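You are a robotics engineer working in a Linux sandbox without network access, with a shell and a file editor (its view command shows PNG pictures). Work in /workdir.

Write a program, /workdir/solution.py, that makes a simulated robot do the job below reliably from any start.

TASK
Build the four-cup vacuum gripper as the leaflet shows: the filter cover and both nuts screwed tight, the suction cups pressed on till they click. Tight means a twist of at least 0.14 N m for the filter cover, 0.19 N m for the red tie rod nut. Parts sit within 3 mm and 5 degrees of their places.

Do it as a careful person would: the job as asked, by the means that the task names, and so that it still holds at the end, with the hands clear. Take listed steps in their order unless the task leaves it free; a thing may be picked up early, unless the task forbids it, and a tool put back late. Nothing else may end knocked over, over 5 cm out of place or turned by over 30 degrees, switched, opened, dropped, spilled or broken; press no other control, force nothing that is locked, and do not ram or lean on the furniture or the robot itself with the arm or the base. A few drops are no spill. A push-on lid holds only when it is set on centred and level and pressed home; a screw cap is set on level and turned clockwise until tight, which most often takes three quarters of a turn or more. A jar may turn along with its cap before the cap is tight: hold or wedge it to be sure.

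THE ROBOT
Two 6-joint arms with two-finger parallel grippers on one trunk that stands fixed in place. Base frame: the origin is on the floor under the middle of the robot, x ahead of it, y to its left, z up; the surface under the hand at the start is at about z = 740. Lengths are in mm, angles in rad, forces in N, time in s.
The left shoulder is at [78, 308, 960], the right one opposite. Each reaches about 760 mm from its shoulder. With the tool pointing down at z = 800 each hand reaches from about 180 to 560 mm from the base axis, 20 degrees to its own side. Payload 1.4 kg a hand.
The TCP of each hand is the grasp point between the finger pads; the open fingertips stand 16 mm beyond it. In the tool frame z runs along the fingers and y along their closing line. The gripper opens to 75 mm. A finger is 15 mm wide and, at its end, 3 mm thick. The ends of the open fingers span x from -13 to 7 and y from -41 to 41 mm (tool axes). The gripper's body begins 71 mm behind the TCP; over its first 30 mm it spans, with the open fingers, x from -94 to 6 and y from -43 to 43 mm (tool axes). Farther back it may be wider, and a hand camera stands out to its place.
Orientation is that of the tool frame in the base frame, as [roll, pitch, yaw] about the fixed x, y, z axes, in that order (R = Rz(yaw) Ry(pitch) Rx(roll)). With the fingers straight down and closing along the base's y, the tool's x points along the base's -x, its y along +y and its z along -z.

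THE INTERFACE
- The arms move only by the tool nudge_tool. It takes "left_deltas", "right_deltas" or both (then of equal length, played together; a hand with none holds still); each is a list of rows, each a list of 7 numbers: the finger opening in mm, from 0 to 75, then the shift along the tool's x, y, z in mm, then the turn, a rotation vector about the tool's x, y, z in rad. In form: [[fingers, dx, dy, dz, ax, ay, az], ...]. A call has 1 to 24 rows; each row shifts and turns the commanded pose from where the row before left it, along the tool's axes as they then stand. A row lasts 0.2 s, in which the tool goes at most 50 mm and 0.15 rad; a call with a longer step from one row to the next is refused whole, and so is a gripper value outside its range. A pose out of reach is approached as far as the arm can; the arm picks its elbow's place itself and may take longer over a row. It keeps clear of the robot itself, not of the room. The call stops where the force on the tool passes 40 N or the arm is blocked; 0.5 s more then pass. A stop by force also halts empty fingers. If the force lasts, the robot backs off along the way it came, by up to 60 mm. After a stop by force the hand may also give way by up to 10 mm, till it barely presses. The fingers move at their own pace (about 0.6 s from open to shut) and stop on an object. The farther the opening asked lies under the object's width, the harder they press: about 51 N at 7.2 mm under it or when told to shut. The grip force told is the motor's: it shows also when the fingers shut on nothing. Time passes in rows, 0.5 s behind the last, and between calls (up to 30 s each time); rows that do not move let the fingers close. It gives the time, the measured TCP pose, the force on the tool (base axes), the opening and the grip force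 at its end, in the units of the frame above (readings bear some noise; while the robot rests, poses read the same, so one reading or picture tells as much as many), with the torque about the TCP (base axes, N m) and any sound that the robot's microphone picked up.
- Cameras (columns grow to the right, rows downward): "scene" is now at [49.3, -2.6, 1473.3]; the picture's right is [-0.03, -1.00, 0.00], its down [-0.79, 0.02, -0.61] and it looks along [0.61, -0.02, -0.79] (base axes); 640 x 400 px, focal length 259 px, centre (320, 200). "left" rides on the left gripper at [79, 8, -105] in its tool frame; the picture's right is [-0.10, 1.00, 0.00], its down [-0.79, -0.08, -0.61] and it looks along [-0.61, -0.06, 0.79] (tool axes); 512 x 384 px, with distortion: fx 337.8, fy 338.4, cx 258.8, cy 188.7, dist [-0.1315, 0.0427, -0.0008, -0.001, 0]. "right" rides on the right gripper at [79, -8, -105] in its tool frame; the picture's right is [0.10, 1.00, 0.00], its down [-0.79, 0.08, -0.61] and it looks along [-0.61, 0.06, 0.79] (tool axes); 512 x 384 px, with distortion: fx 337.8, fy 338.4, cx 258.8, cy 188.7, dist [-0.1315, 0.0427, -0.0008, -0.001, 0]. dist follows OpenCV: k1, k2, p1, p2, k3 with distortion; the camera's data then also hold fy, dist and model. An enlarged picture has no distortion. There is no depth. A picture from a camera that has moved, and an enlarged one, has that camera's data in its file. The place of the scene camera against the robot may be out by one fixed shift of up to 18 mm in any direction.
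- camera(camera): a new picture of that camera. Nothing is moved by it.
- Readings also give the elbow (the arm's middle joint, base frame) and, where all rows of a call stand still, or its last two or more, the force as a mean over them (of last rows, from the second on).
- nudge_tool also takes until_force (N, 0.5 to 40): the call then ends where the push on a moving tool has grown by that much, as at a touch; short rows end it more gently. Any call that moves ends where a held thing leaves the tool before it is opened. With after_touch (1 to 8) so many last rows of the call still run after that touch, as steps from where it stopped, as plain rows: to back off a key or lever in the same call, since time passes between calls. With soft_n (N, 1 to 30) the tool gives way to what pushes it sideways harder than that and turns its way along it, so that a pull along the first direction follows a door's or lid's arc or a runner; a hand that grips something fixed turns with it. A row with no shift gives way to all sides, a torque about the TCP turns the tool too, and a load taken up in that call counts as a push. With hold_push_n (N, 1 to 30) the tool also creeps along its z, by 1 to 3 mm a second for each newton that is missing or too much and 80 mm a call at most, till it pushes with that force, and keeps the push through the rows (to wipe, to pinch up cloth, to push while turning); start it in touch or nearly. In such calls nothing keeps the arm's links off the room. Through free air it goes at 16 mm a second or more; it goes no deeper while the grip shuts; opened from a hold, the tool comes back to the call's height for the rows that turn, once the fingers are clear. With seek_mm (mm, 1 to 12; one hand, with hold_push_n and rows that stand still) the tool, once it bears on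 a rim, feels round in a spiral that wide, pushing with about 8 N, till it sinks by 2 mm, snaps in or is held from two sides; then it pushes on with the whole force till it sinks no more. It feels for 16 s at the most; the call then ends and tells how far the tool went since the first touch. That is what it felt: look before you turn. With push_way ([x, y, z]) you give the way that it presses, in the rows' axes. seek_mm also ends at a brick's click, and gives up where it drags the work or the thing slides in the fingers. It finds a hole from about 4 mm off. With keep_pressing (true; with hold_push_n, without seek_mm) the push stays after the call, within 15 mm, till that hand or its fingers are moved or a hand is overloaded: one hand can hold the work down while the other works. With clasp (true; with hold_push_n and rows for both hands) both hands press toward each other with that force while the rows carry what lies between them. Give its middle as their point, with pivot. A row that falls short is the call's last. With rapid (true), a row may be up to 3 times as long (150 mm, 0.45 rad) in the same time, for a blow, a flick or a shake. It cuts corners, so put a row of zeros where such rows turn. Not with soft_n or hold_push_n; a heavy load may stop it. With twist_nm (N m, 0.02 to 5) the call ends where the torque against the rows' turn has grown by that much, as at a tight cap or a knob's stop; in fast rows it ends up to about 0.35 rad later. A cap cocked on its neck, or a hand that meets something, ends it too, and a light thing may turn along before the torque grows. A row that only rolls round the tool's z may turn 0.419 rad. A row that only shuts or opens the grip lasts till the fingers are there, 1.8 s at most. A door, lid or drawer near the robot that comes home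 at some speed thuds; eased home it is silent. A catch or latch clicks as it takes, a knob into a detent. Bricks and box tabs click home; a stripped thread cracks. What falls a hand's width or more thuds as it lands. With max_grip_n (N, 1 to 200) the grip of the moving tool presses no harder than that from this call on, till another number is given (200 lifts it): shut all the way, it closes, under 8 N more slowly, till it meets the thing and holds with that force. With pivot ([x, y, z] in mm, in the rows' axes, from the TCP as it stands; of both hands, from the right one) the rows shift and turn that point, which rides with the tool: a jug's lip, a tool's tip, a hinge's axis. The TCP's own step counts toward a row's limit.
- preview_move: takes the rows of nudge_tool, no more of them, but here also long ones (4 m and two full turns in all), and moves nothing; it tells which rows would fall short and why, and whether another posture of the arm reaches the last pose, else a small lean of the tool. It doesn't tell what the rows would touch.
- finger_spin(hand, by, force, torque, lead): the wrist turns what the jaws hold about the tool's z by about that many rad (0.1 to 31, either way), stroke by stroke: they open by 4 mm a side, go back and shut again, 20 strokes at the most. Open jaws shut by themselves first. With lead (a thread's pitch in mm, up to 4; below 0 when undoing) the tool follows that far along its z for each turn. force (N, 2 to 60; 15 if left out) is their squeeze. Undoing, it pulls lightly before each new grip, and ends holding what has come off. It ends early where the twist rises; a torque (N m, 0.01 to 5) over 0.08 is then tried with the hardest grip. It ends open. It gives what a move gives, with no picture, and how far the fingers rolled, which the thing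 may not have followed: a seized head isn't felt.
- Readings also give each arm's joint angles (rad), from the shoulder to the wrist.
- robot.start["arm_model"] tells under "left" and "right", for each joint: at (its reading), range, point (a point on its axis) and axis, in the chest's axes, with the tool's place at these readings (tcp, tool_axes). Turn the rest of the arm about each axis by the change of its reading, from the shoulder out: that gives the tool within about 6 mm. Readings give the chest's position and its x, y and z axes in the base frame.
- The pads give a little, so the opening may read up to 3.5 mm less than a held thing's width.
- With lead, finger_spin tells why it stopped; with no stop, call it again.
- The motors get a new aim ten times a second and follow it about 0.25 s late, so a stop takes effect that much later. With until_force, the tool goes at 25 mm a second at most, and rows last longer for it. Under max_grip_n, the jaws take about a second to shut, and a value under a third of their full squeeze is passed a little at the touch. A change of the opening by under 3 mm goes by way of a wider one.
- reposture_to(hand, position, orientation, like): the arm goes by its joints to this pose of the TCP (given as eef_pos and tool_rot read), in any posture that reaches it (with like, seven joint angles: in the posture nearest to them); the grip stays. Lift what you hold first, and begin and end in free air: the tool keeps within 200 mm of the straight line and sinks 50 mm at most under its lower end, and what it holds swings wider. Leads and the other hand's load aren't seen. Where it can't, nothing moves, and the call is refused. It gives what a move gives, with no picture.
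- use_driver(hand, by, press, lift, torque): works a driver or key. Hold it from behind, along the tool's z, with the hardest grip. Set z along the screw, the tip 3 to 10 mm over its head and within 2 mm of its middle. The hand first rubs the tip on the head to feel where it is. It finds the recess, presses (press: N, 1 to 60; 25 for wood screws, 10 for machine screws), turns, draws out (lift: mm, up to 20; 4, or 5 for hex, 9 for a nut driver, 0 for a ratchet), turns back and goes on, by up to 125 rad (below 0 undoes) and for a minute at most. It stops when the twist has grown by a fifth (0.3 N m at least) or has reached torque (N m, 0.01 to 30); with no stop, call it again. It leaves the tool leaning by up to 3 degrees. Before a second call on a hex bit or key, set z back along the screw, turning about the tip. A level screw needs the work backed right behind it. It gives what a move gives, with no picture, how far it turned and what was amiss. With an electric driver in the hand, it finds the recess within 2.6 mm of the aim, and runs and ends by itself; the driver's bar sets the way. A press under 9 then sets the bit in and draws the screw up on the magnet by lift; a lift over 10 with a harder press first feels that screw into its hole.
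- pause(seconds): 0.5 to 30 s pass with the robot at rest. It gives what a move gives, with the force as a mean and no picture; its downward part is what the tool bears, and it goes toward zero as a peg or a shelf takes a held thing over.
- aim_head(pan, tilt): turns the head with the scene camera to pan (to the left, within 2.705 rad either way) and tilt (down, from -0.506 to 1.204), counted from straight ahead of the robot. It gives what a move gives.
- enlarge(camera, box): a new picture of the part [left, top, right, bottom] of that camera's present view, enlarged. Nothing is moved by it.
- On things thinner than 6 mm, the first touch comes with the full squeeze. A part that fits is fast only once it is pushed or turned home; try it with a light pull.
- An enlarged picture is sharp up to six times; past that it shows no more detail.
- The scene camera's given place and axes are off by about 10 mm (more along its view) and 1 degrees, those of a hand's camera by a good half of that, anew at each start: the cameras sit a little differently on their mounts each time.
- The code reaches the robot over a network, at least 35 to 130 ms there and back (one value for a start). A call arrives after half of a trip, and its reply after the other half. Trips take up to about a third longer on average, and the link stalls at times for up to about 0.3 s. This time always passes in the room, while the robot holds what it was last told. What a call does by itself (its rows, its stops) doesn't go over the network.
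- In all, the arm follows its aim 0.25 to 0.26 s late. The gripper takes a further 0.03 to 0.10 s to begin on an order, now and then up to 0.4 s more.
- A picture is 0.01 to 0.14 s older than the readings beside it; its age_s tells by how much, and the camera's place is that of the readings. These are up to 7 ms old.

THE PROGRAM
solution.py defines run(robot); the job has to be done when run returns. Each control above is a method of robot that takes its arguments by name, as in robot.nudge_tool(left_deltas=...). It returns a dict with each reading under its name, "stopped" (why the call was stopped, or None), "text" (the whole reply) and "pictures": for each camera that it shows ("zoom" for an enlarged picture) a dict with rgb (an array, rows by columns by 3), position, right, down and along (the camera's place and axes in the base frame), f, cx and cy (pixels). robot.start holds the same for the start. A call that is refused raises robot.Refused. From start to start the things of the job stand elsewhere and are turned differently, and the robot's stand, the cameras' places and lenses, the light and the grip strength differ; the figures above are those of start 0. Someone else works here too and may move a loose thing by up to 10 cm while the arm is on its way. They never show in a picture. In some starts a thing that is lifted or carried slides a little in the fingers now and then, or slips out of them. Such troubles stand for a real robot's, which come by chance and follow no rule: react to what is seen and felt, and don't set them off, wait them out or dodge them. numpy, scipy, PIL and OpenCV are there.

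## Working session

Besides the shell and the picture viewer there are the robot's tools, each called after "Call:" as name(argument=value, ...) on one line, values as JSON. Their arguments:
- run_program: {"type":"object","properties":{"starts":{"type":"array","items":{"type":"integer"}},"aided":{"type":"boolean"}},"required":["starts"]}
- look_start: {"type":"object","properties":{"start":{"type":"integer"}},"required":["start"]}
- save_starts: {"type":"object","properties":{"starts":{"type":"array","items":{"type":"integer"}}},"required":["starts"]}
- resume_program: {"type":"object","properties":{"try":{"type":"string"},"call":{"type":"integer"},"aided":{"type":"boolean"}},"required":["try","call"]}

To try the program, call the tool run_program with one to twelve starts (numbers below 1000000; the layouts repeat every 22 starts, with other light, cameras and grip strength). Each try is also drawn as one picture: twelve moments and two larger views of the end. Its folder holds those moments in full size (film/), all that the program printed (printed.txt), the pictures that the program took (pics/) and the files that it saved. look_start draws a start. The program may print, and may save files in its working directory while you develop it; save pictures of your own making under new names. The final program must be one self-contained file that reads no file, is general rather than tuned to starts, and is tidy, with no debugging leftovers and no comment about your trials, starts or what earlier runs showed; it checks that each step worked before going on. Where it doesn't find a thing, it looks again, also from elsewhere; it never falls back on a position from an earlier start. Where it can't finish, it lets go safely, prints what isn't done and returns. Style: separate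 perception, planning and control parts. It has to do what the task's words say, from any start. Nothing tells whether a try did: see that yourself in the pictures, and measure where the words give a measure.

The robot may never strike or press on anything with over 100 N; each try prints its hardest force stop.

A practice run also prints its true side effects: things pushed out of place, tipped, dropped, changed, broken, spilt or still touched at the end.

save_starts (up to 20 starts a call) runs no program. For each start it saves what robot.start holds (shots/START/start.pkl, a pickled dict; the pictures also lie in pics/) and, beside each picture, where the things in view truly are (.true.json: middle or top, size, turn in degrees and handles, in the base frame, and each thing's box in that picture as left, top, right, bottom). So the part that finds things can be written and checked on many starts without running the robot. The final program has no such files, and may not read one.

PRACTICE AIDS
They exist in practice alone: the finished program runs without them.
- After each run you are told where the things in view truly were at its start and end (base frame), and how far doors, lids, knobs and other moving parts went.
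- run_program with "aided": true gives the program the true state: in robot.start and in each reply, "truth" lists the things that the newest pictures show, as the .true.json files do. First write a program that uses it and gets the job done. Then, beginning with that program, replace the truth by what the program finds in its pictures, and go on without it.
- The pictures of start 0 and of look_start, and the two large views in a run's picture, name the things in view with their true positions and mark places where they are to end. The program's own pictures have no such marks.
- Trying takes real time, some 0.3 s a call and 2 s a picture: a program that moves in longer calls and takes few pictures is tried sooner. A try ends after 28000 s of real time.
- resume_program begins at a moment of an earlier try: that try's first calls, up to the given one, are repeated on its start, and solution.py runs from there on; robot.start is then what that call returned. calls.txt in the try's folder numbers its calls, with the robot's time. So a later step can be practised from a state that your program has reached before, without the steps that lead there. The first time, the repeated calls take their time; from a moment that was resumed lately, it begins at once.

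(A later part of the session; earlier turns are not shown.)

```bash
cd /workdir && cat src/i_control.py src/j_job.py
```

```text
# ======================================================================================
# Control: the robot's calls
# ======================================================================================

ROW_SHIFT, ROW_TURN, MOST_ROWS = 45.0, 0.14, 24
HAND_PICTURE, SCENE_PICTURE = vec(512, 384), vec(640, 400)


def picture_pose(picture):
    axes = np.c_[picture['right'], picture['down'], picture['along']]
    return Pose(Rotation.from_matrix(axes).as_matrix(), picture['position'])


class Rig:
    """The robot and its newest readings."""

    def __init__(self, robot):
        self.robot, self.reading = robot, robot.start

    def call(self, name, **arguments):
        try:
            reply = getattr(self.robot, name)(**arguments)
        except self.robot.Refused as refusal:
            raise Setback(f'the robot refused {name}: {refusal}')
        if 'left_eef_pos' in reply:
            self.reading = reply
        return reply

    def enlarge(self, camera, box):
        return self.call('enlarge', camera=camera, box=[float(edge) for edge in box])['pictures']['zoom']

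    def scan_table(self):
        """The table in one picture, stitched from enlargements by the scene camera, and that camera's pose."""
        whole = self.call('camera', camera='scene')['pictures']['scene']
        view = View(whole, picture_pose(whole))
        corners = view.project([(x, y, TABLE_Z + 10) for x in (185, 860) for y in (-660, 780)])
        low, high = np.maximum(corners.min(0), 0), np.minimum(corners.max(0), SCENE_PICTURE)
        tile = SCENE_PICTURE / 4
        counts = np.ceil((high - low - (20, 15)) / (tile - (20, 15))).astype(int)
        starts = [np.linspace(low[k], high[k] - tile[k], counts[k]).round() for k in range(2)]
        return stitch([self.enlarge('scene', (u, v, u + tile[0], v + tile[1])) for v in starts[1] for u in starts[0]]), view.pose


class Arm:
    """Moves one hand by its true pose, and looks through its camera.

    The joints are soft. `push` is the downward force that the hand is meant to put on what it touches, or
    minus the weight that it carries; the command leads the joints by as much as they give way under it.
    A move counts from where the arm is; one that goes `onward` counts from where the last one was aimed,
    so that whatever a touch has kept the arm from doing is taken back."""

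    def __init__(self, rig, hand):
        self.rig, self.hand, self.model = rig, hand, ArmModel(hand)
        self.lens = rig.reading['pictures'][hand]
        self.opening, self.balance, self.load = 75.0, np.ones(3), None
        self.push, self.aim = 0.0, self.q
        outward = SIDE[hand] * 0.55
        self.parking = self.joints(Pose(tool_axes(outward, 0.55), shoulder(hand) + 290 * heading(outward) + 190 * UP))

    def read(self, name):
        return self.rig.reading[f'{self.hand}_{name}']

    @property
    def read_pose(self):
        return Pose(Rotation.from_euler('xyz', self.read('tool_rot')).as_matrix(), self.read('eef_pos'))

    @property
    def q(self):
        pose = self.read_pose
        q = joints_for(self.hand, pose.R, pose.p)
        return np.delete(self.read('joint angles'), 2) if np.isnan(q).any() else q

    @property
    def pose(self):
        return self.model.tool(self.q)

    @property
    def width(self):
        return float(self.read('grip_width'))

    @property
    def parked(self):
        return np.abs(self.q - self.parking).max() < 0.1

    def joints(self, pose):
        q = self.model.joints(pose)
        if np.isnan(q).any():
            raise Setback('a pose is out of reach')
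        return q

    def send(self, rows, **options):
        """Plays rows till they end or the robot stops; gives the reason for the stop, or None."""
        for first in range(0, len(rows), MOST_ROWS):
            reply = self.rig.call('nudge_tool', **{self.hand + '_deltas': rows[first:first + MOST_ROWS]}, **options)
            if reply['stopped']:
                self.push, self.aim = min(self.push, 0.0), self.q
                return reply['stopped']
        return None

    def grip(self, opening, **options):
        self.opening = opening
        self.send([[float(opening)] + [0.0] * 6], **options)

    def play(self, path, push=None, onward=False, **options):
        """Goes through joint readings, one a row, and on the first rows changes over to a new push."""
        change = 0.0 if push is None else push - self.push
        pushes = self.push + change * np.minimum(1, np.arange(len(path) + 1) / min(len(path), 1 + abs(change) // 3))
        poses = [tool_pose(self.hand, q + giving(self.hand, q, -force * UP))
                 for q, force in zip([self.aim if onward else self.q] + list(path), pushes)]
        steps = [a.inv() * b for a, b in zip(poses, poses[1:])]
        self.push, self.aim = pushes[-1], path[-1]
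        return self.send([[float(value) for value in (self.opening, *step.p, *rotvec(step.R))] for step in steps], **options)

    def travel(self, corners, pace=1.0):
        """Goes through joint readings in straight lines of the joints."""
        path, last = [], self.q
        for corner in corners:
            for count in itertools.count(1):
                leg = list(np.linspace(last, corner, count + 1))
                poses = [tool_pose(self.hand, q) for q in leg]
                steps = np.array([a.twist_to(b) for a, b in zip(poses, poses[1:])])
                if np.all(np.linalg.norm(steps.reshape(-1, 2, 3), axis=2) <= pace * vec(ROW_SHIFT, ROW_TURN)):
                    break
            path, last = path + leg[1:], corner
        return self.play(path)

    def move(self, goal, step=6.0, push=None, onward=False):
        """Goes to a pose in a straight line, by about so many mm a row, starting and ending gently."""
        start = self.model.tool(self.aim) if onward else self.pose
        twist, change = start.twist_to(goal), 0.0 if push is None else abs(push - self.push)
        count = math.ceil(max(norm(twist[:3]) / step, norm(twist[3:]) / (step * 0.005), change / 3, 3))
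        shares = 0.5 - 0.5 * np.cos(np.r_[1:count + 1, count] * math.pi / count)
        return self.play([self.joints(start.nudged(twist * share)) for share in shares], push, onward)

    def descend(self, goal, heights):
        """Comes down toward a pose by stages; each one corrects what the friction of the joints has left."""
        for height in heights:
            self.move(goal.shifted(height * UP))

    def press(self, push):
        self.move(self.model.tool(self.aim), push=push, onward=True)

    def relax(self):
        """Stops pressing on what the hand touches."""
        self.move(self.pose, push=0.0, onward=True)

    def box_around(self, points, least):
        """The part of the camera's plain picture, at least so many pixels wide, that shows some points."""
        local = self.model.camera(self.q).inv()(points)
        flat = local[:, :2] / np.maximum(local[:, 2:], 20)
        square = np.minimum((flat ** 2).sum(1, keepdims=True), 1.2)
        k1, k2 = self.lens['dist'][:2]
        pixels = flat * (1 + k1 * square + k2 * square ** 2) * self.lens['f'] + (self.lens['cx'], self.lens['cy'])
        size = HAND_PICTURE * np.clip((np.ptp(pixels, axis=0) / HAND_PICTURE).max(), least / HAND_PICTURE[0], 1)
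        low = np.clip((pixels.min(0) + pixels.max(0) - size) / 2, 0, HAND_PICTURE - size)
        return (*low, *(low + size))

    def look(self, points=None, least=128):
        """A view through the hand's camera, enlarged to the given points if there are any."""
        box = (0, 0, *HAND_PICTURE) if points is None else self.box_around(points, least)
        screens = [(hand_shape(self.width, 0.7), self.model.mount.inv())]
        return View(self.rig.enlarge(self.hand, box), self.model.camera(self.q), self.balance, screens)


# ======================================================================================
# Control: getting ready, and handling the parts
# ======================================================================================

HOVER = 40.0


class Handler:
    """Looks at the table, and takes and leaves things with either arm."""

    def __init__(self, robot):
        self.rig, self.world = Rig(robot), World()
        self.arms = {hand: Arm(self.rig, hand) for hand in SIDE}
        self.models = {hand: arm.model for hand, arm in self.arms.items()}

    def planner(self, *without):
        return Planner(self.world, self.models, self.world.things(*without))

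    def go(self, arm, q):
        """Brings an arm to some joint readings by a way that is clear, with the other arm out of that way."""
        for other in self.arms.values():
            if other is not arm and not other.parked:
                self.park(other)
        self.travel(arm, q)

    def travel(self, arm, q):
        load = arm.load.pose(box_surface(*arm.load.shape.box_corners[[0, -1]], 15)) if arm.load else NO_LOAD
        legs = self.planner().route(arm.hand, arm.q, q, max(arm.opening, arm.width), load)
        if legs is None:
            raise Setback('no clear way for the arm was found')
        stopped = arm.travel([corner for leg in legs if leg for corner in leg + leg[-1:]], 0.7 if arm.load else 1.0)
        if stopped:
            raise Setback(f'the arm was stopped on its way: {stopped}')

    def park(self, arm):
        self.travel(arm, arm.parking)

    def survey(self):
        """Finds everything on the table anew."""
        for arm in self.arms.values():
            if self.world.table is None:
                arm.travel([arm.parking])
            elif not arm.parked:
                self.park(arm)
        self.rig.call('aim_head', pan=0.0, tilt=1.0)
        self.world.read(*self.rig.scan_table())

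    def calibrate(self, arm):
        """Learns where a hand and its camera truly are, from views of the flange and the nearer board."""
        world = self.world
        board = min(world.boards, key=lambda board: norm(board.middle - shoulder(arm.hand)))
        points = [world.assembly.pose.p, (world.assembly.pose.p + board.pose.p) / 2, board.pose.p]
        arm.opening = 75.0
        for q in viewpoints(self.planner(), arm.hand, points[:1], 5).tolist() + viewpoints(self.planner(), arm.hand, points[1:], 5).tolist():
            self.go(arm, np.array(q))
            if not arm.model.seat_weight.any():
                self.find_fingers(arm)
            self.take_bearing(arm)

    def find_fingers(self, arm):
        shots = []
        for opening in (20.0, 75.0):
            arm.grip(opening)
            shots.append((arm.look().picture, arm.width))
        seat, information, support = locate_fingers(shots[::-1], arm.model.mount)
        if support > 0.7:
            arm.model.learn_seat(seat, information)

    def take_bearing(self, arm):
        """Improves the model of an arm from what its camera sees now."""
        world, view = self.world, arm.look()
        if not arm.model.sightings:
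            arm.balance = table_balance(view, TABLE_POINTS)
            view = View(view.picture, view.pose, arm.balance, view.screens)
        fit = locate_camera(view, world.bodies(world.leaflet), [world.leaflet.body], len(arm.model.sightings) < 5)
        if fit.support > 0.62:
            arm.model.learn(arm.q, view.pose, fit.information)
        return view, fit

    def sight(self, arm, thing):
        """A thing at the pose where the hand's camera finds it, close to where it was thought to be."""
        others = self.world.bodies(thing)
        view = arm.look(thing.pose(thing.shape.box_corners), 256)
        evidence = Evidence(view, 2 ** max(1, round(math.log2(view.scale(thing.middle) / 0.9))), others)
        guess = thing.at(evidence.match(*thing.body, 15)[2])
        if thing.kind in (CARRIER, KEEPER):
            sighting = sight_bar(evidence, guess, others, self.world.boards, 1.5)
        else:
            sighting = Sighting(guess, evidence, others, 1.0, (16, 8, 6, 4, 3, 2, 2))
        shot(self, arm, view, [sighting.thing.body], others, 'sight')  #dev
        say('sight', thing.kind.name, round(sighting.fit.support, 2), round(float(sighting.share), 2), tw(thing.pose, sighting.thing.pose))  #dev
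        if sighting.share < 0.22 or sighting.fit.support < 0.35:
            raise Lost(f'the {thing.kind.name} is not where it was')
        return self.world.replace(thing, sighting.thing)

    def take(self, thing, grip):
        """Picks a thing up with the grip that comes closest to the planned one."""
        arm, kind = self.arms[grip.hand], thing.kind
        arm.opening = grip.opening
        self.go(arm, arm.joints(grip.pose.shifted(HOVER * UP)))
        thing = self.sight(arm, thing)
        alike = [other for other in self.planner(thing).taking_grips(thing)
                 if other.channel == grip.channel and abs(wrap(other.slant - grip.slant)) < 4 * RAD]
        grip = min(alike, key=lambda other: norm(other.pose.twist_to(grip.pose)[3:]), default=None)
        if grip is None or norm(arm.pose.twist_to(grip.pose)[3:]) > 0.3:
            raise Setback(f'the {kind.name} needs another grip')
        arm.opening = grip.opening
        top = thing.pose(thing.shape.extremes)[:, 2].max() if kind.round else 0.0
        clear = max(6.0, top + 3 - grip.pose((0, 0, 16))[2])
        arm.descend(grip.pose, (clear + 6, clear, 0))
        say('at grip', tw(arm.pose, grip.pose))  #dev
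        arm.grip(0.0, max_grip_n=kind.squeeze)
        arm.load = pinched(grip.thing.at(arm.pose.inv() * grip.thing.pose))
        self.world.remove(thing)
        say('width', arm.width, grip_place(thing)[1])  #dev
        if abs(arm.width - grip_place(thing)[1]) > 4:
            self.let_go(arm, grip.opening)
            raise Lost(f'the fingers missed the {kind.name}')
        arm.move(arm.pose.shifted(HOVER * UP), 7, -kind.weight)
        self.inspect(arm)
        return arm

    def inspect(self, arm, view=None, loose=True):
        """Finds how the load lies in the fingers."""
        load, tool = arm.load, arm.pose
        if arm.width < grip_place(load)[1] - 8:
            self.let_go(arm, 30.0)
            raise Lost(f'the {load.kind.name} has slipped out of the fingers')
        held = load.at(tool * load.pose)
        view = view or arm.look(held.pose(held.shape.box_corners), 170)
        prior = pose_prior((0.8, 0.4, 1.2), (0.01, 0.05, 0.01), tool.R)
        fit = fit_edges([view], [held.body], self.world.bodies(), (24, 16, 12, 8, 6, 4, 3, 2, 2)[0 if loose else 3:], prior, tool(PAD))
        arm.load = load.at(tool.inv() * fit.motion * held.pose)
        shot(self, arm, view, [(held.shape, tool * arm.load.pose)], [], 'load')  #dev
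        pad = Pose(None, grip_place(load)[0] * UP)  #dev
        say('load', round(fit.support, 2), fit.count, tw(load.pose * pad, arm.load.pose * pad), 'at', (arm.load.pose * pad).p, arm.width)  #dev

    def let_go(self, arm, opening, rise=HOVER):
        arm.grip(min(75.0, opening))
        arm.load = None
        arm.move(arm.pose.shifted(rise * UP), 8, 0.0)

    def put_down(self, arm, grip):
        """Leaves the load on the table, as near to the resting pose of the planned grip as the hand allows."""
        kind, planner, load = arm.load.kind, self.planner(), arm.load
        held = grip.pose * load.pose
        righting = rotvec(turn_onto(held.axis, grip.thing.pose.axis))
        for share in (1.0, 0.6, 0.3, 0.0):
            pose = Pose(rot(share * righting) @ grip.pose.R, grip.pose.p)
            rest = load.at(pose * load.pose)
            pose = pose.shifted((grip.thing.middle - rest.middle) * (1, 1, 0) + (TABLE_Z - rest.pose(load.shape.extremes)[:, 2].min()) * UP)
            q = arm.model.joints(pose)
            rise = -planner.relief.clearance(arm.hand, pose.R[None], pose.p[None], q[None], grip.opening, 0)[0] if joint_slack(q) > 0 else 99
            if rise < 2.0:
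                break
        say('put down', share, rise)  #dev
        pose = pose.shifted(max(0.0, rise - 1.5) * UP)
        self.go(arm, arm.joints(pose.shifted(20 * UP)))
        arm.descend(pose, (10, 4, -2 if rise < 1.5 else 0))
        say('lowered', tw(arm.pose, pose))  #dev
        arm.relax()
        rest = load.at(arm.pose * load.pose)
        self.let_go(arm, grip.opening)
        settled = Pose(turn_onto(rest.pose.axis, grip.thing.pose.axis) @ rest.pose.R, grip.thing.pose.p)
        return self.sight(arm, self.world.add(load.at(settled)))

    def find_assembly(self, arm, view):
        """The pose of the assembly as a view shows it; whatever is amiss with the model of the arm is part of it."""
        assembly = self.world.assembly
        others = self.world.bodies(assembly) + ([(arm.load.shape, arm.pose * arm.load.pose)] if arm.load else [])
        fit = fit_edges([view], [assembly.body], others, (16, 12, 8, 6, 4, 3, 2, 2), pose_prior((3, 3, 0.8), (0.004, 0.004, 0.02)))
        seen = fit.motion * assembly.pose
        shot(self, arm, view, [(assembly.shape, seen)], others, 'assembly')  #dev
        say('assembly', round(fit.support, 2), fit.count, tw(assembly.pose, seen))  #dev
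        self.world.replace(assembly, assembly.at(seen))
        return seen

    def aim(self, arm, slot, frame, near):
        """The tool pose, turned no more than need be from a given one, that has the load in its place."""
        held = near * arm.load.pose
        if slot.kind.round:
            R = turn_onto(held.axis, frame.axis) @ held.R
        else:
            R = max((frame.R, frame.R @ rot_z(math.pi)), key=lambda R: R[:, 0] @ held.R[:, 0])
        return Pose(R, frame(slot.at)) * arm.load.pose.inv()

    def line_up(self, arm, slot, grip):
        """Brings the load over its place. Gives the tool pose that seats it."""
        mouth = grip.pose.shifted(slot.depth * UP)
        if slot.kind.round:
            self.go(arm, arm.joints(mouth.shifted(30 * UP)))
            seated = self.aim(arm, slot, self.find_assembly(arm, arm.look()), grip.pose)
            arm.move(seated.shifted((slot.depth + 14) * UP))
        else:
            asides = [mouth.shifted(mouth.R @ (50, side, 0) * (1, 1, 0) + 45 * UP) for side in (-55, 55)]
            self.go(arm, max((arm.model.joints(pose) for pose in asides), key=joint_slack))
        frame = self.find_assembly(arm, arm.look())
        self.inspect(arm)
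        seated = self.aim(arm, slot, frame, grip.pose)
        if not slot.kind.round:
            arm.move(seated.shifted((slot.depth + 25) * UP), 10)
        return seated

    def enter(self, arm, slot, seated, plunge):
        """Feels for the mouth of a place with light taps, first where it was seen and then around that."""
        mouth = seated.shifted(slot.depth * UP)
        along = unit(mouth.R[:, 0] * (1, 1, 0))
        for x, y in TAPS:
            goal = mouth.shifted(x * along + y * np.cross(UP, along))
            arm.descend(goal, (9, 5.5, 2.5))
            say('tap', x, y, 'before', tw(arm.pose, goal))  #dev
            arm.move(goal.shifted(-plunge * UP), 2)
            say('    after', tw(arm.pose, goal), arm.read('wrist_force'))  #dev
            if mouth.p[2] - arm.pose.p[2] > plunge - 2.5:
                return True
            arm.move(goal.shifted(15 * UP), onward=True)
        return False


TAPS = [(0, 0), (1.3, 0), (-1.3, 0), (0, 1.3), (0, -1.3), (2.6, 0), (-2.6, 0)]


class Lost(Setback):
    """Something is not where it was thought to be."""


def pinched(load):
    """A load as the closing fingers leave it: midway between them and square to their pads."""
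    point = load.pose(grip_place(load)[0] * UP)
    if load.kind in (CARRIER, KEEPER):
        across = load.pose.R[:, 1]
        turn = turn_onto(across, vec(0, math.copysign(1, across[1]), 0))
    else:
        turn = turn_onto(load.pose.axis, load.pose.axis * (1, 0, 1))
    return load.at(load.pose.turned_about(turn, point).shifted((0, -point[1], 0)))
```

```bash
cd /workdir && cat exp/hooks.py exp/e9.py mk.sh rs.sh py; cat dev.py mont.py tmp/scan.py
```

```text
# ---------------- development hooks ----------------
import pickle, time, base64, zlib
np.set_printoptions(precision=2, suppress=True, linewidth=200)
_LOG = open('log.txt', 'a')
CALLS = [0]
NOW = [0.0]
TRUTH = []
def say(*a):
    print(f'[{CALLS[0]} {NOW[0]:.0f}s]', *a, file=_LOG, flush=True)
_call = Rig.call
def _logged(self, name, **k):
    try:
        r = _call(self, name, **k)
    except Setback as e:
        CALLS[0] += 1; say('REFUSED', name, e); raise
    CALLS[0] += 1; NOW[0] = r.get('time_s', NOW[0])
    for t in r.get('truth', []) if name in ('enlarge', 'camera') else []: TRUTH.append((CALLS[0], t))
    if name not in ('enlarge', 'camera'):
        opts = {a: b for a, b in k.items() if 'deltas' not in a}
        h = 'left' if 'left_deltas' in k or k.get('hand') == 'left' else 'right'
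        lines = [l for l in r['text'].split('\n') if l and 'joints allow' not in l and not l.startswith(('left_', 'right_', 'time_s', 'chest', 'head pan'))]
        if h + '_eef_pos' in r:
            print(f'[{CALLS[0]} {NOW[0]:.1f}]', name[:5], h[0], len(k.get(h + '_deltas', [])), opts or '', 'p', r[h + '_eef_pos'], 'F', r.get(h + '_mean force', r[h + '_wrist_force']), 'T', r[h + '_ft_torque'],
                  'w', r[h + '_grip_width'], r[h + '_finger_force'], lines or '', file=open('moves.txt', 'a'))
    return r
Rig.call = _logged
KINDS = {k.name: k for k in BOARDS + [LEAFLET, FLANGE, CARRIER, KEEPER] + list(ROUND_KINDS)}
SLOTS = [s for ss in STEPS for s in ss]
def _p(p): return (p.R, p.p)
def _t(t): return t and (t.kind.name, _p(t.pose))
def _T(t): return t and Thing(KINDS[t[0]], Pose(*t[1]))
def state_of(job):
    w = job.world
    return dict(calls=CALLS[0], table=(_p(w.table.frame), w.table.half), scene=_p(w.scene_pose), things=[_t(t) for t in w.boards + [w.leaflet, w.assembly] + w.loose], filled=[SLOTS.index(s) for s in w.filled],
                arms={h: dict(values=a.model.values, sightings=[(q, _p(s), W) for q, s, W in a.model.sightings], seat=(_p(a.model.seat_seen), a.model.seat_weight),
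                              push=a.push, balance=a.balance, opening=a.opening, load=_t(a.load), lens={k: v for k, v in a.lens.items() if k != 'rgb'}) for h, a in job.arms.items()})
def restore_world(w, d):
    w.table = Table.__new__(Table); w.table.frame, w.table.half = Pose(*d['table'][0]), d['table'][1]; w.scene_pose = Pose(*d['scene'])
    T = [_T(t) for t in d['things']]; w.boards, w.leaflet, w.assembly, w.loose = T[:2], T[2], T[3], T[4:]
    for k in d['filled']: w.fill(SLOTS[k])
    return w
def restore_model(m, a):
    m.adopt(a['values']); m.sightings = [(q, Pose(*s), W) for q, s, W in a['sightings']]; m.seat_seen, m.seat_weight = Pose(*a['seat'][0]), a['seat'][1]
    return m
def resumed(cls, robot, blob):
    d = pickle.loads(zlib.decompress(base64.b64decode(blob)))
    if 'left_eef_pos' not in robot.start:
        robot.start = robot.pause(seconds=0.5); d['calls'] += 1
    robot.start = dict(robot.start, pictures={h: d['arms'][h]['lens'] for h in SIDE})
    job = cls(robot); restore_world(job.world, d); CALLS[0] = d['calls']
    for h, a in d['arms'].items():
        arm = job.arms[h]; restore_model(arm.model, a); arm.balance, arm.opening, arm.load = a['balance'], a['opening'], _T(a['load']); arm.push = a.get('push', 0.0)
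    return job
def checkpoint(job, label):
    pickle.dump(state_of(job), open(f'state_{CALLS[0]:04d}.pkl', 'wb')); say('CHECKPOINT', label)
def shot(job, arm, view, bodies, others, label):
    im = (255 * np.clip(view.rgb / np.percentile(view.rgb, 99.5), 0, 1) ** .8).astype(np.uint8); im = cv2.resize(im, None, fx=2, fy=2, interpolation=cv2.INTER_CUBIC)
    if bodies:
        for p in (Outline(view, bodies, others, 3).pixels + .5) * 2 - .5: im[int(round(p[1])), int(round(p[0]))] = (255, 0, 255)
    cv2.imwrite(f'v{CALLS[0]:04d}_{label}.jpg', im[..., ::-1], [1, 88])
    pickle.dump(dict(state=state_of(job), hand=arm.hand, q=arm.q, width=arm.width, picture=view.picture, pose=_p(view.pose)), open(f'v{CALLS[0]:04d}_{label}.pkl', 'wb'))
def tw(a, b):
    t = a.twist_to(b); return f'{t[:3].round(2)} {(t[3:] / RAD).round(1)}'
def truth(*names):
    return [(t['name'][-7:], t['centre'], t['yaw'], t['tilt'], t['foot_top_z']) for c, t in TRUTH if c == CALLS[0] and any(n in t['name'] for n in names)]

import traceback
def desc(g): return f"{g.hand[0]} dir{round(azimuth(-g.pose.R[:,0])/RAD)} lean{round(slant_of(g.pose.R.T@UP)/RAD)} open{g.opening}"
def fetch(job,kind,goalf,things=None):
    for leg in range(4):
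        w=job.world; things=things or [t for t in w.loose if t.kind is kind]
        P=job.planner(*([] if kind.round else things)); goals=goalf(P); best=P.transfer(things,goals)
        if best is None: raise Setback('no plan')
        c,t,a,b=best; say('PLAN',kind.name,t.middle,desc(a),'>',desc(b),round(c,1),'final' if b in goals else 'stop')
        arm=job.take(t,a)
        if b in goals: return arm,b
        things=[job.put_down(arm,b)]
def near(slot,w):
    p=w.seat(slot).middle; key=slot.kind.name.split()[-1] if slot.kind.round else slot.kind.name
    return [t for t in truth(key) if norm((vec(*t[1])-p)[:2])<30]+truth('flange')
def verify(job,arm,slot):
    w=job.world; frame=job.find_assembly(arm,arm.look()); t=Thing(slot.kind,frame*Pose(None,slot.at)); say('TRUE',near(slot,w))
    v=arm.look(t.pose(t.shape.box_corners),200); f=fit_edges([v],[t.body],[(w.assembly.shape,frame)],(32,24,16,12,8,6,4,3,2,2),pose_prior((.5,.5,6),(.02,.02,.01)))
    shot(job,arm,v,[(t.shape,f.motion*t.pose)],[(w.assembly.shape,frame)],'verify'); say('VERIFY',slot.kind.name,round(f.support,2),(frame.inv()*f.motion*t.pose).p,(f.motion*t.pose).axis)
def screw(job,arm,slot,seated):
    run=job.planner().turning_range(job.world.seat(slot),arm.hand); span=min(len(run)-1,10)*15*RAD; say('span',span/RAD)
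    arm.relax(); axis=(seated*arm.load.pose); start=seated.shifted((arm.pose.p[2]-seated.p[2])*UP); total=0
    for stroke in range(14):
        arm.grip(0.0,max_grip_n=15.0); n=math.ceil(span/.08)
        arc=[arm.joints(start.turned_about(rot(-axis.axis*span*(k+1)/n),axis.p)) for k in range(n)]
        arm.play(arc+arc[-1:]*3,4.0,True); total+=span/RAD
        T=arm.read('ft_torque'); arm.look()
        say('turn',total,'z',round((arm.pose*arm.load.pose).p[2]-740,2),tw(arm.pose,arm.model.tool(arm.aim)),'T',T,'F',arm.read('wrist_force'),arm.width,near(slot,job.world))
        arm.press(0.0); arm.grip(slot.kind.grip[1]+9)
        if T[2]>0.15: break
        arm.play(arc[::-1][1:]+[arm.joints(start)]*2,0.0,True)
def step(job,slot):
    w=job.world
    arm,b=fetch(job,slot.kind,lambda P:P.seating_grips(w.seat(slot),slot.depth))
    seated=job.line_up(arm,slot,b); rise=max(0,b.pose.p[2]-(w.seat(slot).pose((0,0,slot.kind.grip[0]))-b.pose.R@PAD)[2]); say('rise',rise)
    if slot.kind.torque or slot.kind is CUP:
        arm.descend(seated.shifted(slot.depth*UP),(9,5.5,2.5)); say('before',tw(arm.pose,seated)); arm.move(seated.shifted(-2*UP),2); say('after',tw(arm.pose,seated),arm.read('wrist_force'))
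    else:
        if not job.enter(arm,slot,seated,5.0): raise Setback('no entry')
        arm.move(seated.shifted((rise if rise>3.5 else -4)*UP),5); say('SHORT',slot.kind.name,tw(arm.pose,seated),arm.read('wrist_force'))
    if slot.kind.torque: screw(job,arm,slot,seated)
    if slot.kind is CUP:
        arm.relax()
        for f in (3,6,9,12,15,18,22,26):
            arm.press(f); say('push',f,tw(arm.pose,seated),arm.read('wrist_force'),[l for l in job.rig.reading['text'].split('\n') if 'click' in l or 'ound' in l])
            if 'click' in job.rig.reading['text']: break
        arm.press(0)
    arm.relax()
    job.let_go(arm,b.opening,HOVER+(slot.depth-40 if slot.depth>40 else 0)); verify(job,arm,slot)
def steps(job):
    w=job.world
    for slot in SLOTS[len(w.filled):]:
        checkpoint(job,f'before {slot.kind.name} {slot.at}')
        for attempt in range(2):
          try:
            step(job,slot); break
          except Exception as e:
            say('FAILED',traceback.format_exc()[-500:])
            if any(a.load for a in job.arms.values()): return
            job.survey()
        w.fill(slot)
    checkpoint(job,'end')
    for a in job.arms.values(): job.park(a)
def run(robot):
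    job=Handler(robot); job.survey(); w=job.world
    for a in job.arms.values(): job.calibrate(a)
    site=[s for s in building_sites(w,job.models) if not s[2]][0][1]
    arm,b=fetch(job,FLANGE,lambda P:P.seating_grips(site),[w.assembly]); job.put_down(arm,b)
    steps(job)
#!/bin/bash
cat "$@" > /workdir/solution.py
#!/bin/bash
# rs.sh state.pkl exp.py : builds a solution that resumes from a state
cd /workdir; cat src/*.py exp/hooks.py > solution.py
python3 -c "
import sys,zlib,base64;print('BLOB=',repr(base64.b64encode(zlib.compress(open('$1','rb').read())).decode()))" >> solution.py
shift; cat "$@" >> solution.py
#!/bin/bash
cd /workdir; PYTHONPATH=/workdir:$PYTHONPATH OMP_NUM_THREADS=1 OPENBLAS_NUM_THREADS=1 exec python3 "$@"
import sys,pickle,glob,os,time
import numpy as np
np.set_printoptions(precision=2,suppress=True,linewidth=200)
for _f in sorted(glob.glob('/workdir/src/*.py')):
    exec(compile(open(_f).read(),_f,'exec'),globals())
from mont import mont
def load(run): return pickle.load(open(f'/workdir/runs/{run}/log.pkl','rb'))
def readpose(r,h): return Pose(Rotation.from_euler('xyz', r[h+'_tool_rot']).as_matrix(), r[h+'_eef_pos'])
def readq(r,h): return np.delete(np.array(r[h+'_joint angles']),2)
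def campose(p): return Pose(Rotation.from_matrix(np.c_[p['right'],p['down'],p['along']]).as_matrix(),p['position'])
def draw(view,bodies,others=(),z=1,g=.8,im=None,col=(255,0,255)):
    if im is None:
        im=(255*np.clip(view.rgb/np.percentile(view.rgb,99.5),0,1)**g).astype(np.uint8); im=cv2.resize(im,None,fx=z,fy=z,interpolation=cv2.INTER_CUBIC)
    if bodies:
        o=Outline(view,bodies,others,3)
        for p in (o.pixels+.5)*z-.5: im[int(round(p[1])),int(round(p[0]))]=col
    return im
import io
_h=open('/workdir/exp/hooks.py').read()
exec(_h[_h.index('KINDS = {'):_h.index('def resumed')])
def rec(f):
    d=pickle.load(open(f,'rb')); w=restore_world(World(),d['state']); a=d['state']['arms'][d['hand']]; m=restore_model(ArmModel(d['hand']),a)
    v=View(d['picture'],Pose(*d['pose']),a['balance'],[(hand_shape(d['width'],0.7),m.mount.inv())])
    return w,m,v,d,_T(a['load'])
import sys
from PIL import Image
def mont(files, out, cols=2, scale=1.0):
    ims=[Image.open(f).convert('RGB') if isinstance(f,str) else Image.fromarray(f) for f in files]
    w=max(i.width for i in ims);h=max(i.height for i in ims)
    rows=(len(ims)+cols-1)//cols
    M=Image.new('RGB',(w*cols,h*rows))
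    for k,i in enumerate(ims): M.paste(i,((k%cols)*w,(k//cols)*h))
    if scale!=1: M=M.resize((int(M.width*scale),int(M.height*scale)),Image.LANCZOS)
    M.save(out)
if __name__=='__main__':
    mont(sys.argv[4:],sys.argv[1],int(sys.argv[2]),float(sys.argv[3]))
from dev import *
def scan(k):
    f=glob.glob(f'/workdir/runs/01[12]_start{k}/scan.pkl')[0]; pic,R,p=pickle.load(open(f,'rb')); pic['rgb']=pic['rgb'].astype(np.float32); return pic,Pose(R,p)
KINDS={k.name:k for k in BOARDS+[LEAFLET,FLANGE,CARRIER,KEEPER]+list(ROUND_KINDS)}
def dump_world(w): return dict(table=w.table.__dict__,scene=w.scene_pose,things=[(t.kind.name,t.pose) for t in w.things()])
def load_world(k):
    d=pickle.load(open(f'/workdir/tmp/world{k}.pkl','rb')); w=World(); w.table=Table.__new__(Table); w.table.__dict__.update(d['table']); w.scene_pose=d['scene']
    T=[Thing(KINDS[n],p) for n,p in d['things']]; w.boards,w.leaflet,w.assembly,w.loose=T[:2],T[2],T[3],T[4:]; return w
if __name__=='__main__':
    for k in map(int,sys.argv[1:]):
        t0=time.time(); w=World(); v=w.read(*scan(k)); pickle.dump(dump_world(w),open(f'tmp/world{k}.pkl','wb'))
        L=w.table.frame.inv()*w.leaflet.pose
        print(k,'%.0fs'%(time.time()-t0),'front',w.table.frame.p[:2].round(),round(w.table.half),'leaflet',L.p[:2].round(),round(L.yaw/RAD),[(kd.name,w.missing(kd)) for kd in ROUND_KINDS+(CARRIER,KEEPER) if w.missing(kd)],[(t.kind.name,'lying' if t.lying else 'inv') for t in w.loose if t.lying or t.inverted],flush=True)
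        cv2.imwrite(f'tmp/scan{k}.jpg',draw(v,w.bodies())[...,::-1],[1,92])
```

```bash
cd /workdir && ls; ls runs | tail -30; ls tmp | head -80; ls runs/016_start5 | head -100 | tr '\n' ' '
```

```text
__pycache__
dev.py
exp
mk.sh
models0.py
mont.py
pics
py
rs.sh
runs
shapefit.py
shots
solution.py
src
start0
tmp
009_start5
010_start5
011_start0
011_start1
011_start2
011_start3
011_start4
011_start5
011_start6
011_start7
011_start8
011_start9
012_start10
012_start11
012_start12
012_start13
012_start14
012_start15
012_start16
012_start17
012_start18
012_start19
013_start5
013_start7
014_start5
014_start7
015_start5
016_start5
016_start7
017_start5
a.png
a.py
arm1.py
b.png
cal2.py
cal_007_start3.pkl
cal_007_start5.pkl
cal_007_start7.pkl
det.py
dims.py
fing.py
fing2.py
greys.py
inhand.py
kin0.py
kin1.py
ls.py
m1.py
m2.py
m3.py
o1.txt
o2.txt
o3.txt
o5.txt
o7.txt
plan1.py
plan2.py
reg.py
s0.png
s1.png
scan.py
scan0.jpg
scan1.jpg
scan10.jpg
scan11.jpg
scan12.jpg
scan13.jpg
scan14.jpg
scan15.jpg
scan16.jpg
scan17.jpg
scan18.jpg
scan19.jpg
scan2.jpg
scan3.jpg
scan4.jpg
scan5.jpg
scan6.jpg
scan7.jpg
scan8.jpg
scan9.jpg
spr.py
world0.pkl
world1.pkl
world10.pkl
world11.pkl
world12.pkl
world13.pkl
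world14.pkl
world15.pkl
world16.pkl
world17.pkl
world18.pkl
world19.pkl
world2.pkl
world3.pkl
world4.pkl
world5.pkl
world6.pkl
world7.pkl
world8.pkl
world9.pkl
z0.png
z16.png
calls.txt film film.png log.txt moves.txt pics printed.txt solution.py state_0086.pkl state_0116.pkl state_0224.pkl state_0248.pkl state_0272.pkl state_0294.pkl state_0348.pkl v0072_sight.jpg v0072_sight.pkl v0078_load.jpg v0078_load.pkl v0086_sight.jpg v0086_sight.pkl v0090_sight.jpg v0090_sight.pkl v0096_load.jpg v0096_load.pkl v0098_assembly.jpg v0098_assembly.pkl v0100_assembly.jpg v0100_assembly.pkl v0101_load.jpg v0101_load.pkl v0115_assembly.jpg v0115_assembly.pkl v0116_verify.jpg v0116_verify.pkl v0118_sight.jpg v0118_sight.pkl v0124_load.jpg v0124_load.pkl v0127_assembly.jpg v0127_assembly.pkl v0129_assembly.jpg v0129_assembly.pkl v0130_load.jpg v0130_load.pkl v0223_assembly.jpg v0223_assembly.pkl v0224_verify.jpg v0224_verify.pkl v0227_sight.jpg v0227_sight.pkl v0233_load.jpg v0233_load.pkl v0235_assembly.jpg v0235_assembly.pkl v0237_assembly.jpg v0237_assembly.pkl v0238_load.jpg v0238_load.pkl v0247_assembly.jpg v0247_assembly.pkl v0248_verify.jpg v0248_verify.pkl v0251_sight.jpg v0251_sight.pkl v0257_load.jpg v0257_load.pkl v0259_assembly.jpg v0259_assembly.pkl v0261_assembly.jpg v0261_assembly.pkl v0262_load.jpg v0262_load.pkl v0271_assembly.jpg v0271_assembly.pkl v0272_verify.jpg v0272_verify.pkl v0274_sight.jpg v0274_sight.pkl v0280_load.jpg v0280_load.pkl v0282_assembly.jpg v0282_assembly.pkl v0283_load.jpg v0283_load.pkl v0293_assembly.jpg v0293_assembly.pkl v0294_verify.jpg v0294_verify.pkl v0297_sight.jpg v0297_sight.pkl v0303_load.jpg v0303_load.pkl v0305_assembly.jpg v0305_assembly.pkl v0307_assembly.jpg v0307_assembly.pkl v0308_load.jpg v0308_load.pkl v0347_assembly.jpg 
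```

View /workdir/start0/pics/000_scene.png

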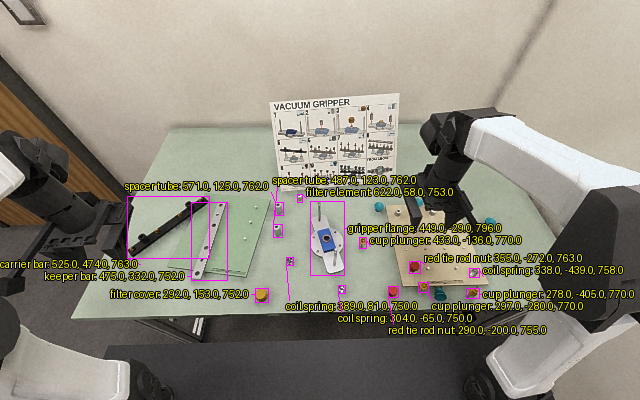

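```bash
cd /workdir && ls pics | head -30; ls runs/001*/pics | head -30; cat runs/016_start5/printed.txt | head -20; tail -5 runs/016_start5/calls.txt
```

```text
000_left.json
000_left.png
000_right.json
000_right.png
000_scene.json
000_scene.png
001_zoom.json
001_zoom.png
002_zoom.json
002_zoom.png
003_zoom.json
003_zoom.png
004_zoom.json
004_zoom.png
005_zoom.json
005_zoom.png
006_zoom.json
006_zoom.png
007_zoom.json
007_zoom.png
008_zoom.json
008_zoom.png
393 678.6 s nudge_tool
394 680.0 s nudge_tool
395 681.5 s nudge_tool
396 683.3 s nudge_tool
397 684.9 s nudge_tool
```

View /workdir/runs/016_start7/film.png

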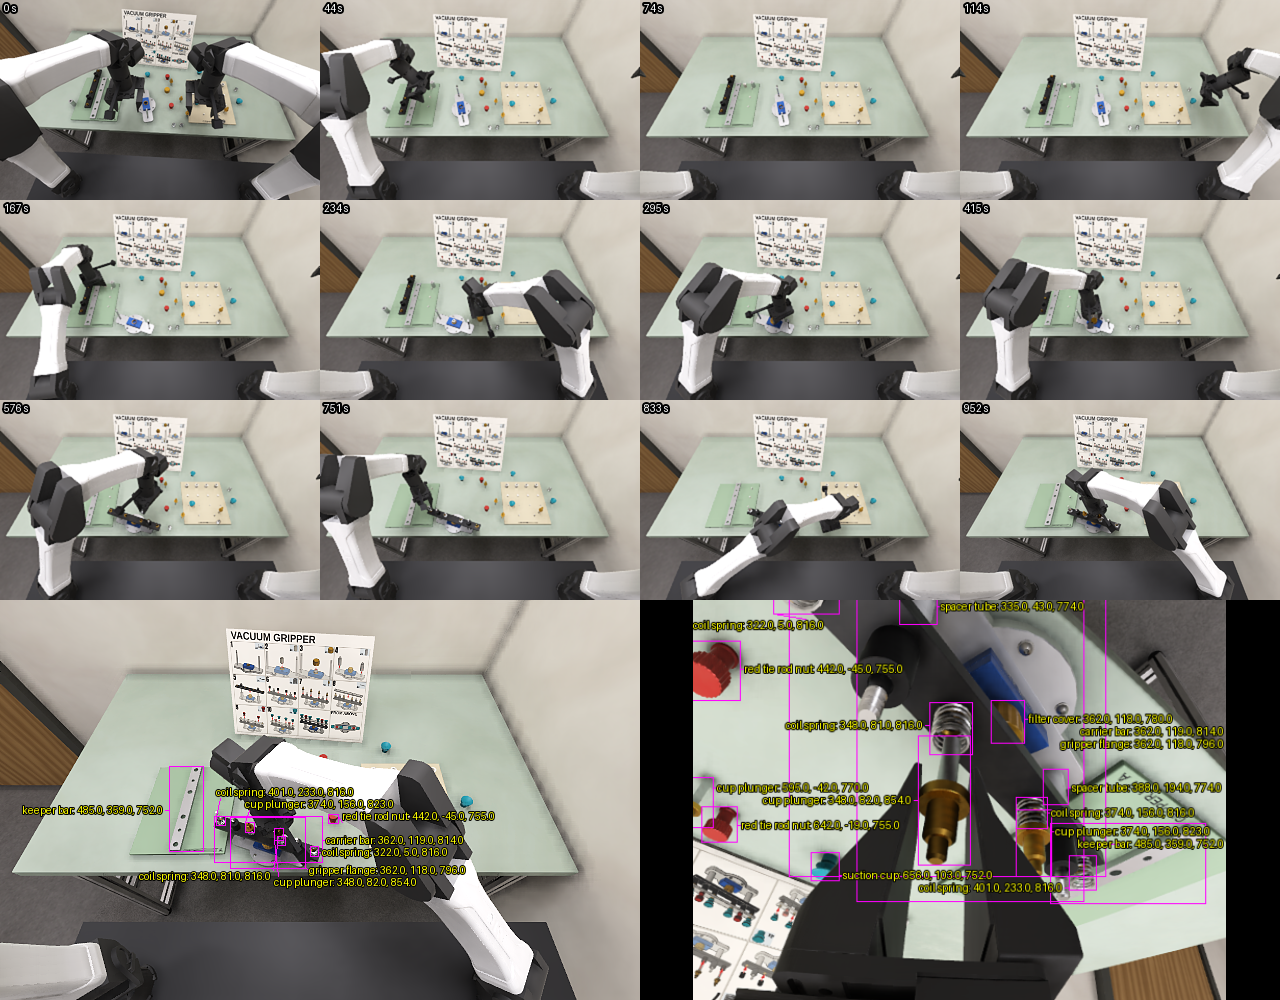

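```bash
cd /workdir && grep -h "turn" runs/016_start5/log.txt | cut -c1-150 | head -16; grep -h "turn" runs/016_start7/log.txt | cut -c1-150 | head -16; sed -n 100,116p runs/016_start5/moves.txt | cut -c1-200
```

```text
[138 236s] turn 75.0 z 35.54 [ 1.27 -1.48  2.29] [-0.2 -0.4 -0.4] T [0.02, 0.02, -0.02] F [0.2, -0.1, 4.8] 31.3 [('r cover', [395.0, 40.0, 784.0], 145
[144 248s] turn 150.0 z 32.34 [ 1.44 -1.79  5.5 ] [-0.4 -0.6 -0.6] T [-0.03, -0.04, 0.01] F [-2.3, 0.5, 2.9] 31.7 [('r cover', [395.0, 40.0, 784.0], 7
[150 261s] turn 225.0 z 30.86 [ 1.73 -2.19  6.98] [-0.6 -0.6 -0.4] T [-0.09, -0.04, -0.01] F [-0.4, -0.3, 2.3] 31.0 [('r cover', [395.0, 41.0, 783.0],
[156 274s] turn 300.0 z 31.16 [ 1.53 -2.08  6.68] [-0.7 -0.6 -0.6] T [-0.03, -0.02, -0.01] F [-0.7, -0.1, 3.2] 31.7 [('r cover', [395.0, 41.0, 783.0],
[162 286s] turn 375.0 z 32.18 [ 0.76 -2.09  5.67] [-0.7 -0.3 -0.7] T [0.14, -0.07, 0.03] F [1.1, -0.6, 4.5] 31.0 [('r cover', [395.0, 41.0, 783.0], -1
[168 299s] turn 450.0 z 30.28 [ 1.63 -2.48  7.57] [-0.8 -0.5 -0.5] T [-0.01, 0.02, 0.02] F [0.3, 0.7, 3.2] 31.7 [('r cover', [395.0, 41.0, 782.0], 137
[174 312s] turn 525.0 z 30.38 [ 1.44 -2.79  7.47] [-0.8 -0.5 -0.8] T [0.04, -0.05, 0.04] F [-1.8, 0.9, 1.7] 31.0 [('r cover', [395.0, 42.0, 782.0], 62
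[180 325s] turn 600.0 z 29.79 [ 1.24 -2.3   8.06] [-0.9 -0.4 -0.9] T [0.05, -0.01, 0.06] F [0.6, -1.3, 4.3] 31.7 [('r cover', [395.0, 42.0, 782.0], -1
[186 338s] turn 675.0 z 28.99 [ 1.22 -2.89  8.87] [-1.  -0.6 -0.6] T [0.04, -0.03, 0.03] F [-0.5, 0.6, 2.8] 31.3 [('r cover', [395.0, 42.0, 781.0], -8
[192 351s] turn 750.0 z 28.09 [ 2.12 -3.99  9.77] [-1.1 -0.7 -0.9] T [-0.15, 0.0, 0.01] F [-1.6, 0.6, 2.9] 31.7 [('r cover', [395.0, 42.0, 781.0], -16
[198 364s] turn 825.0 z 29.19 [ 1.72 -3.58  8.67] [-1.2 -0.7 -0.8] T [0.02, -0.13, 0.03] F [-1.0, 1.0, 2.7] 31.3 [('r cover', [395.0, 42.0, 781.0], 12
[204 377s] turn 900.0 z 28.09 [ 1.42 -3.29  9.77] [-1.2 -0.6 -0.8] T [0.1, -0.08, -0.03] F [-1.4, -1.0, 1.9] 31.7 [('r cover', [395.0, 43.0, 781.0], 5
[210 389s] turn 975.0 z 28.61 [ 1.13 -3.29  9.25] [-1.1 -0.4 -0.7] T [0.02, -0.01, 0.06] F [-0.1, -0.3, 4.3] 31.3 [('r cover', [395.0, 43.0, 780.0], -
[216 402s] turn 1050.0 z 27.59 [ 1.43 -3.31 10.27] [-1.  -0.6 -1.1] T [0.03, 0.04, 0.0] F [0.5, -0.1, 3.6] 31.7 [('r cover', [394.0, 43.0, 780.0], -99
[162 270s] turn 75.0 z 36.46 [ 0.43 -0.25  2.17] [ 0.  -0.4 -0.6] T [-0.01, -0.01, 0.03] F [0.6, 0.0, 3.3] 31.0 [('r cover', [360.0, 119.0, 784.0], 13
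[168 283s] turn 150.0 z 34.26 [ 0.84 -0.48  4.38] [-0.  -0.3 -0.5] T [0.02, 0.03, 0.03] F [0.5, 0.4, 2.6] 31.7 [('r cover', [359.0, 119.0, 784.0], 62.
[174 295s] turn 225.0 z 33.95 [0.22 0.32 4.69] [-0.3 -0.5 -0.6] T [-0.05, -0.16, 0.02] F [-0.6, 0.6, 1.4] 31.0 [('r cover', [359.0, 119.0, 783.0], -13
[180 308s] turn 300.0 z 35.45 [-0.76 -1.85  3.19] [-0.2 -0.3 -0.6] T [0.03, -0.12, 0.02] F [1.1, 0.0, 3.5] 31.7 [('r cover', [361.0, 120.0, 783.0], -8
[186 320s] turn 375.0 z 34.15 [ 0.05 -2.84  4.48] [-0.6 -0.4 -0.8] T [0.0, -0.17, 0.06] F [-0.6, 0.3, 2.7] 31.0 [('r cover', [361.0, 120.0, 783.0], -1
[192 333s] turn 450.0 z 34.65 [-0.45 -1.46  3.99] [-0.2 -0.3 -0.5] T [0.07, 0.0, 0.03] F [1.3, -1.0, 2.6] 31.7 [('r cover', [361.0, 120.0, 782.0], 125
[198 345s] turn 525.0 z 34.84 [-0.06 -1.95  3.79] [-0.5 -0.3 -0.6] T [-0.01, 0.08, 0.03] F [1.4, 0.4, 1.7] 31.3 [('r cover', [361.0, 119.0, 782.0], 50
[204 358s] turn 600.0 z 35.44 [-0.87 -1.05  3.19] [-0.3 -0.4 -0.6] T [0.0, -0.03, -0.01] F [-0.3, 1.4, 3.4] 31.7 [('r cover', [361.0, 119.0, 782.0], -
[210 370s] turn 675.0 z 34.74 [-0.75 -1.07  3.89] [-0.1 -0.2 -0.3] T [-0.08, -0.02, 0.02] F [0.3, 2.5, 3.2] 31.7 [('r cover', [361.0, 119.0, 781.0], -
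[216 383s] turn 750.0 z 34.75 [-1.26 -0.57  3.89] [ 0.1 -0.3 -0.4] T [0.01, 0.03, -0.03] F [0.3, -0.5, 3.7] 31.3 [('r cover', [361.0, 119.0, 781.0], -
[222 396s] turn 825.0 z 35.73 [-1.17 -0.46  2.91] [-0.3 -0.2 -0.4] T [0.01, 0.04, 0.0] F [1.6, 0.8, 4.4] 31.7 [('r cover', [361.0, 118.0, 781.0], 115.
[228 408s] turn 900.0 z 35.04 [-1.99  1.03  3.59] [ 0.  -0.4 -0.5] T [0.1, -0.13, 0.0] F [-0.4, 0.1, 2.1] 31.3 [('r cover', [361.0, 119.0, 781.0], 41.
[234 421s] turn 975.0 z 34.83 [-1.68  0.42  3.8 ] [-0.3 -0.3 -0.5] T [-0.03, -0.06, -0.01] F [0.0, -0.1, 2.6] 31.7 [('r cover', [362.0, 118.0, 780.0],
[240 434s] turn 1050.0 z 35.13 [-2.38  1.91  3.5 ] [ 0.2 -0.2 -0.4] T [-0.14, 0.07, 0.01] F [0.3, -0.6, 2.8] 31.0 [('r cover', [362.0, 118.0, 780.0], 
[159 280.5] nudge l 18  p [394.0, 41.2, 791.8] F [0.5, -0.9, -0.5] T [-0.02, -0.02, 0.01] w 40.0 0.1 
[160 281.9] nudge l 1 {'max_grip_n': 15.0} p [395.0, 40.8, 793.4] F [-0.32, 0.11, 0.04] T [0.05, 0.04, 0.0] w 31.0 13.9 
[161 286.5] nudge l 20  p [392.1, 41.2, 792.5] F [0.95, -1.69, 4.07] T [0.14, -0.07, 0.03] w 31.0 14.3 
[163 288.0] nudge l 4  p [391.1, 41.3, 793.2] F [-2.11, 1.57, -0.01] T [0.12, -0.03, 0.06] w 31.0 14.5 
[164 289.0] nudge l 1  p [392.1, 40.0, 794.2] F [-0.36, 0.84, -0.48] T [0.03, -0.02, -0.02] w 40.0 0.3 
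[165 293.2] nudge l 18  p [393.1, 40.8, 791.1] F [-2.1, 1.4, -0.2] T [-0.01, -0.06, -0.02] w 40.0 0.0 
[166 294.8] nudge l 1 {'max_grip_n': 15.0} p [394.4, 40.7, 791.7] F [0.33, -0.56, 0.06] T [0.09, 0.09, -0.01] w 31.7 13.6 
[167 299.4] nudge l 20  p [391.2, 41.6, 790.6] F [0.46, -0.24, 3.39] T [-0.01, 0.02, 0.02] w 31.7 13.5 
[169 300.9] nudge l 4  p [390.9, 41.5, 791.1] F [1.35, -1.55, 0.45] T [-0.01, -0.01, 0.06] w 31.7 13.4 
[170 301.9] nudge l 1  p [390.9, 41.1, 791.8] F [-0.38, 0.09, -0.39] T [0.0, -0.02, 0.01] w 40.0 0.1 
[171 306.1] nudge l 18  p [393.8, 41.7, 790.8] F [0.2, -0.3, -0.6] T [-0.02, 0.01, -0.02] w 40.0 0.1 
[172 307.7] nudge l 1 {'max_grip_n': 15.0} p [394.8, 41.6, 791.7] F [0.34, -0.86, -0.06] T [0.09, -0.01, -0.02] w 31.3 13.7 
[173 312.3] nudge l 20  p [391.4, 41.9, 790.7] F [-0.79, 0.32, 2.33] T [0.04, -0.05, 0.04] w 31.0 13.3 
[175 313.8] nudge l 4  p [391.2, 42.0, 791.3] F [0.72, -0.09, -0.25] T [-0.02, 0.12, 0.05] w 31.0 13.3 
[176 314.8] nudge l 1  p [391.5, 41.1, 792.3] F [-0.89, 0.7, -0.39] T [0.02, 0.02, 0.02] w 40.0 0.1 
[177 319.0] nudge l 18  p [395.1, 42.1, 790.3] F [0.2, -0.8, -0.5] T [0.01, 0.0, 0.03] w 40.0 0.2 
[178 320.6] nudge l 1 {'max_grip_n': 15.0} p [394.9, 41.8, 791.0] F [-0.04, 0.21, -0.21] T [-0.07, -0.09, 0.02] w 31.7 13.7 
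```

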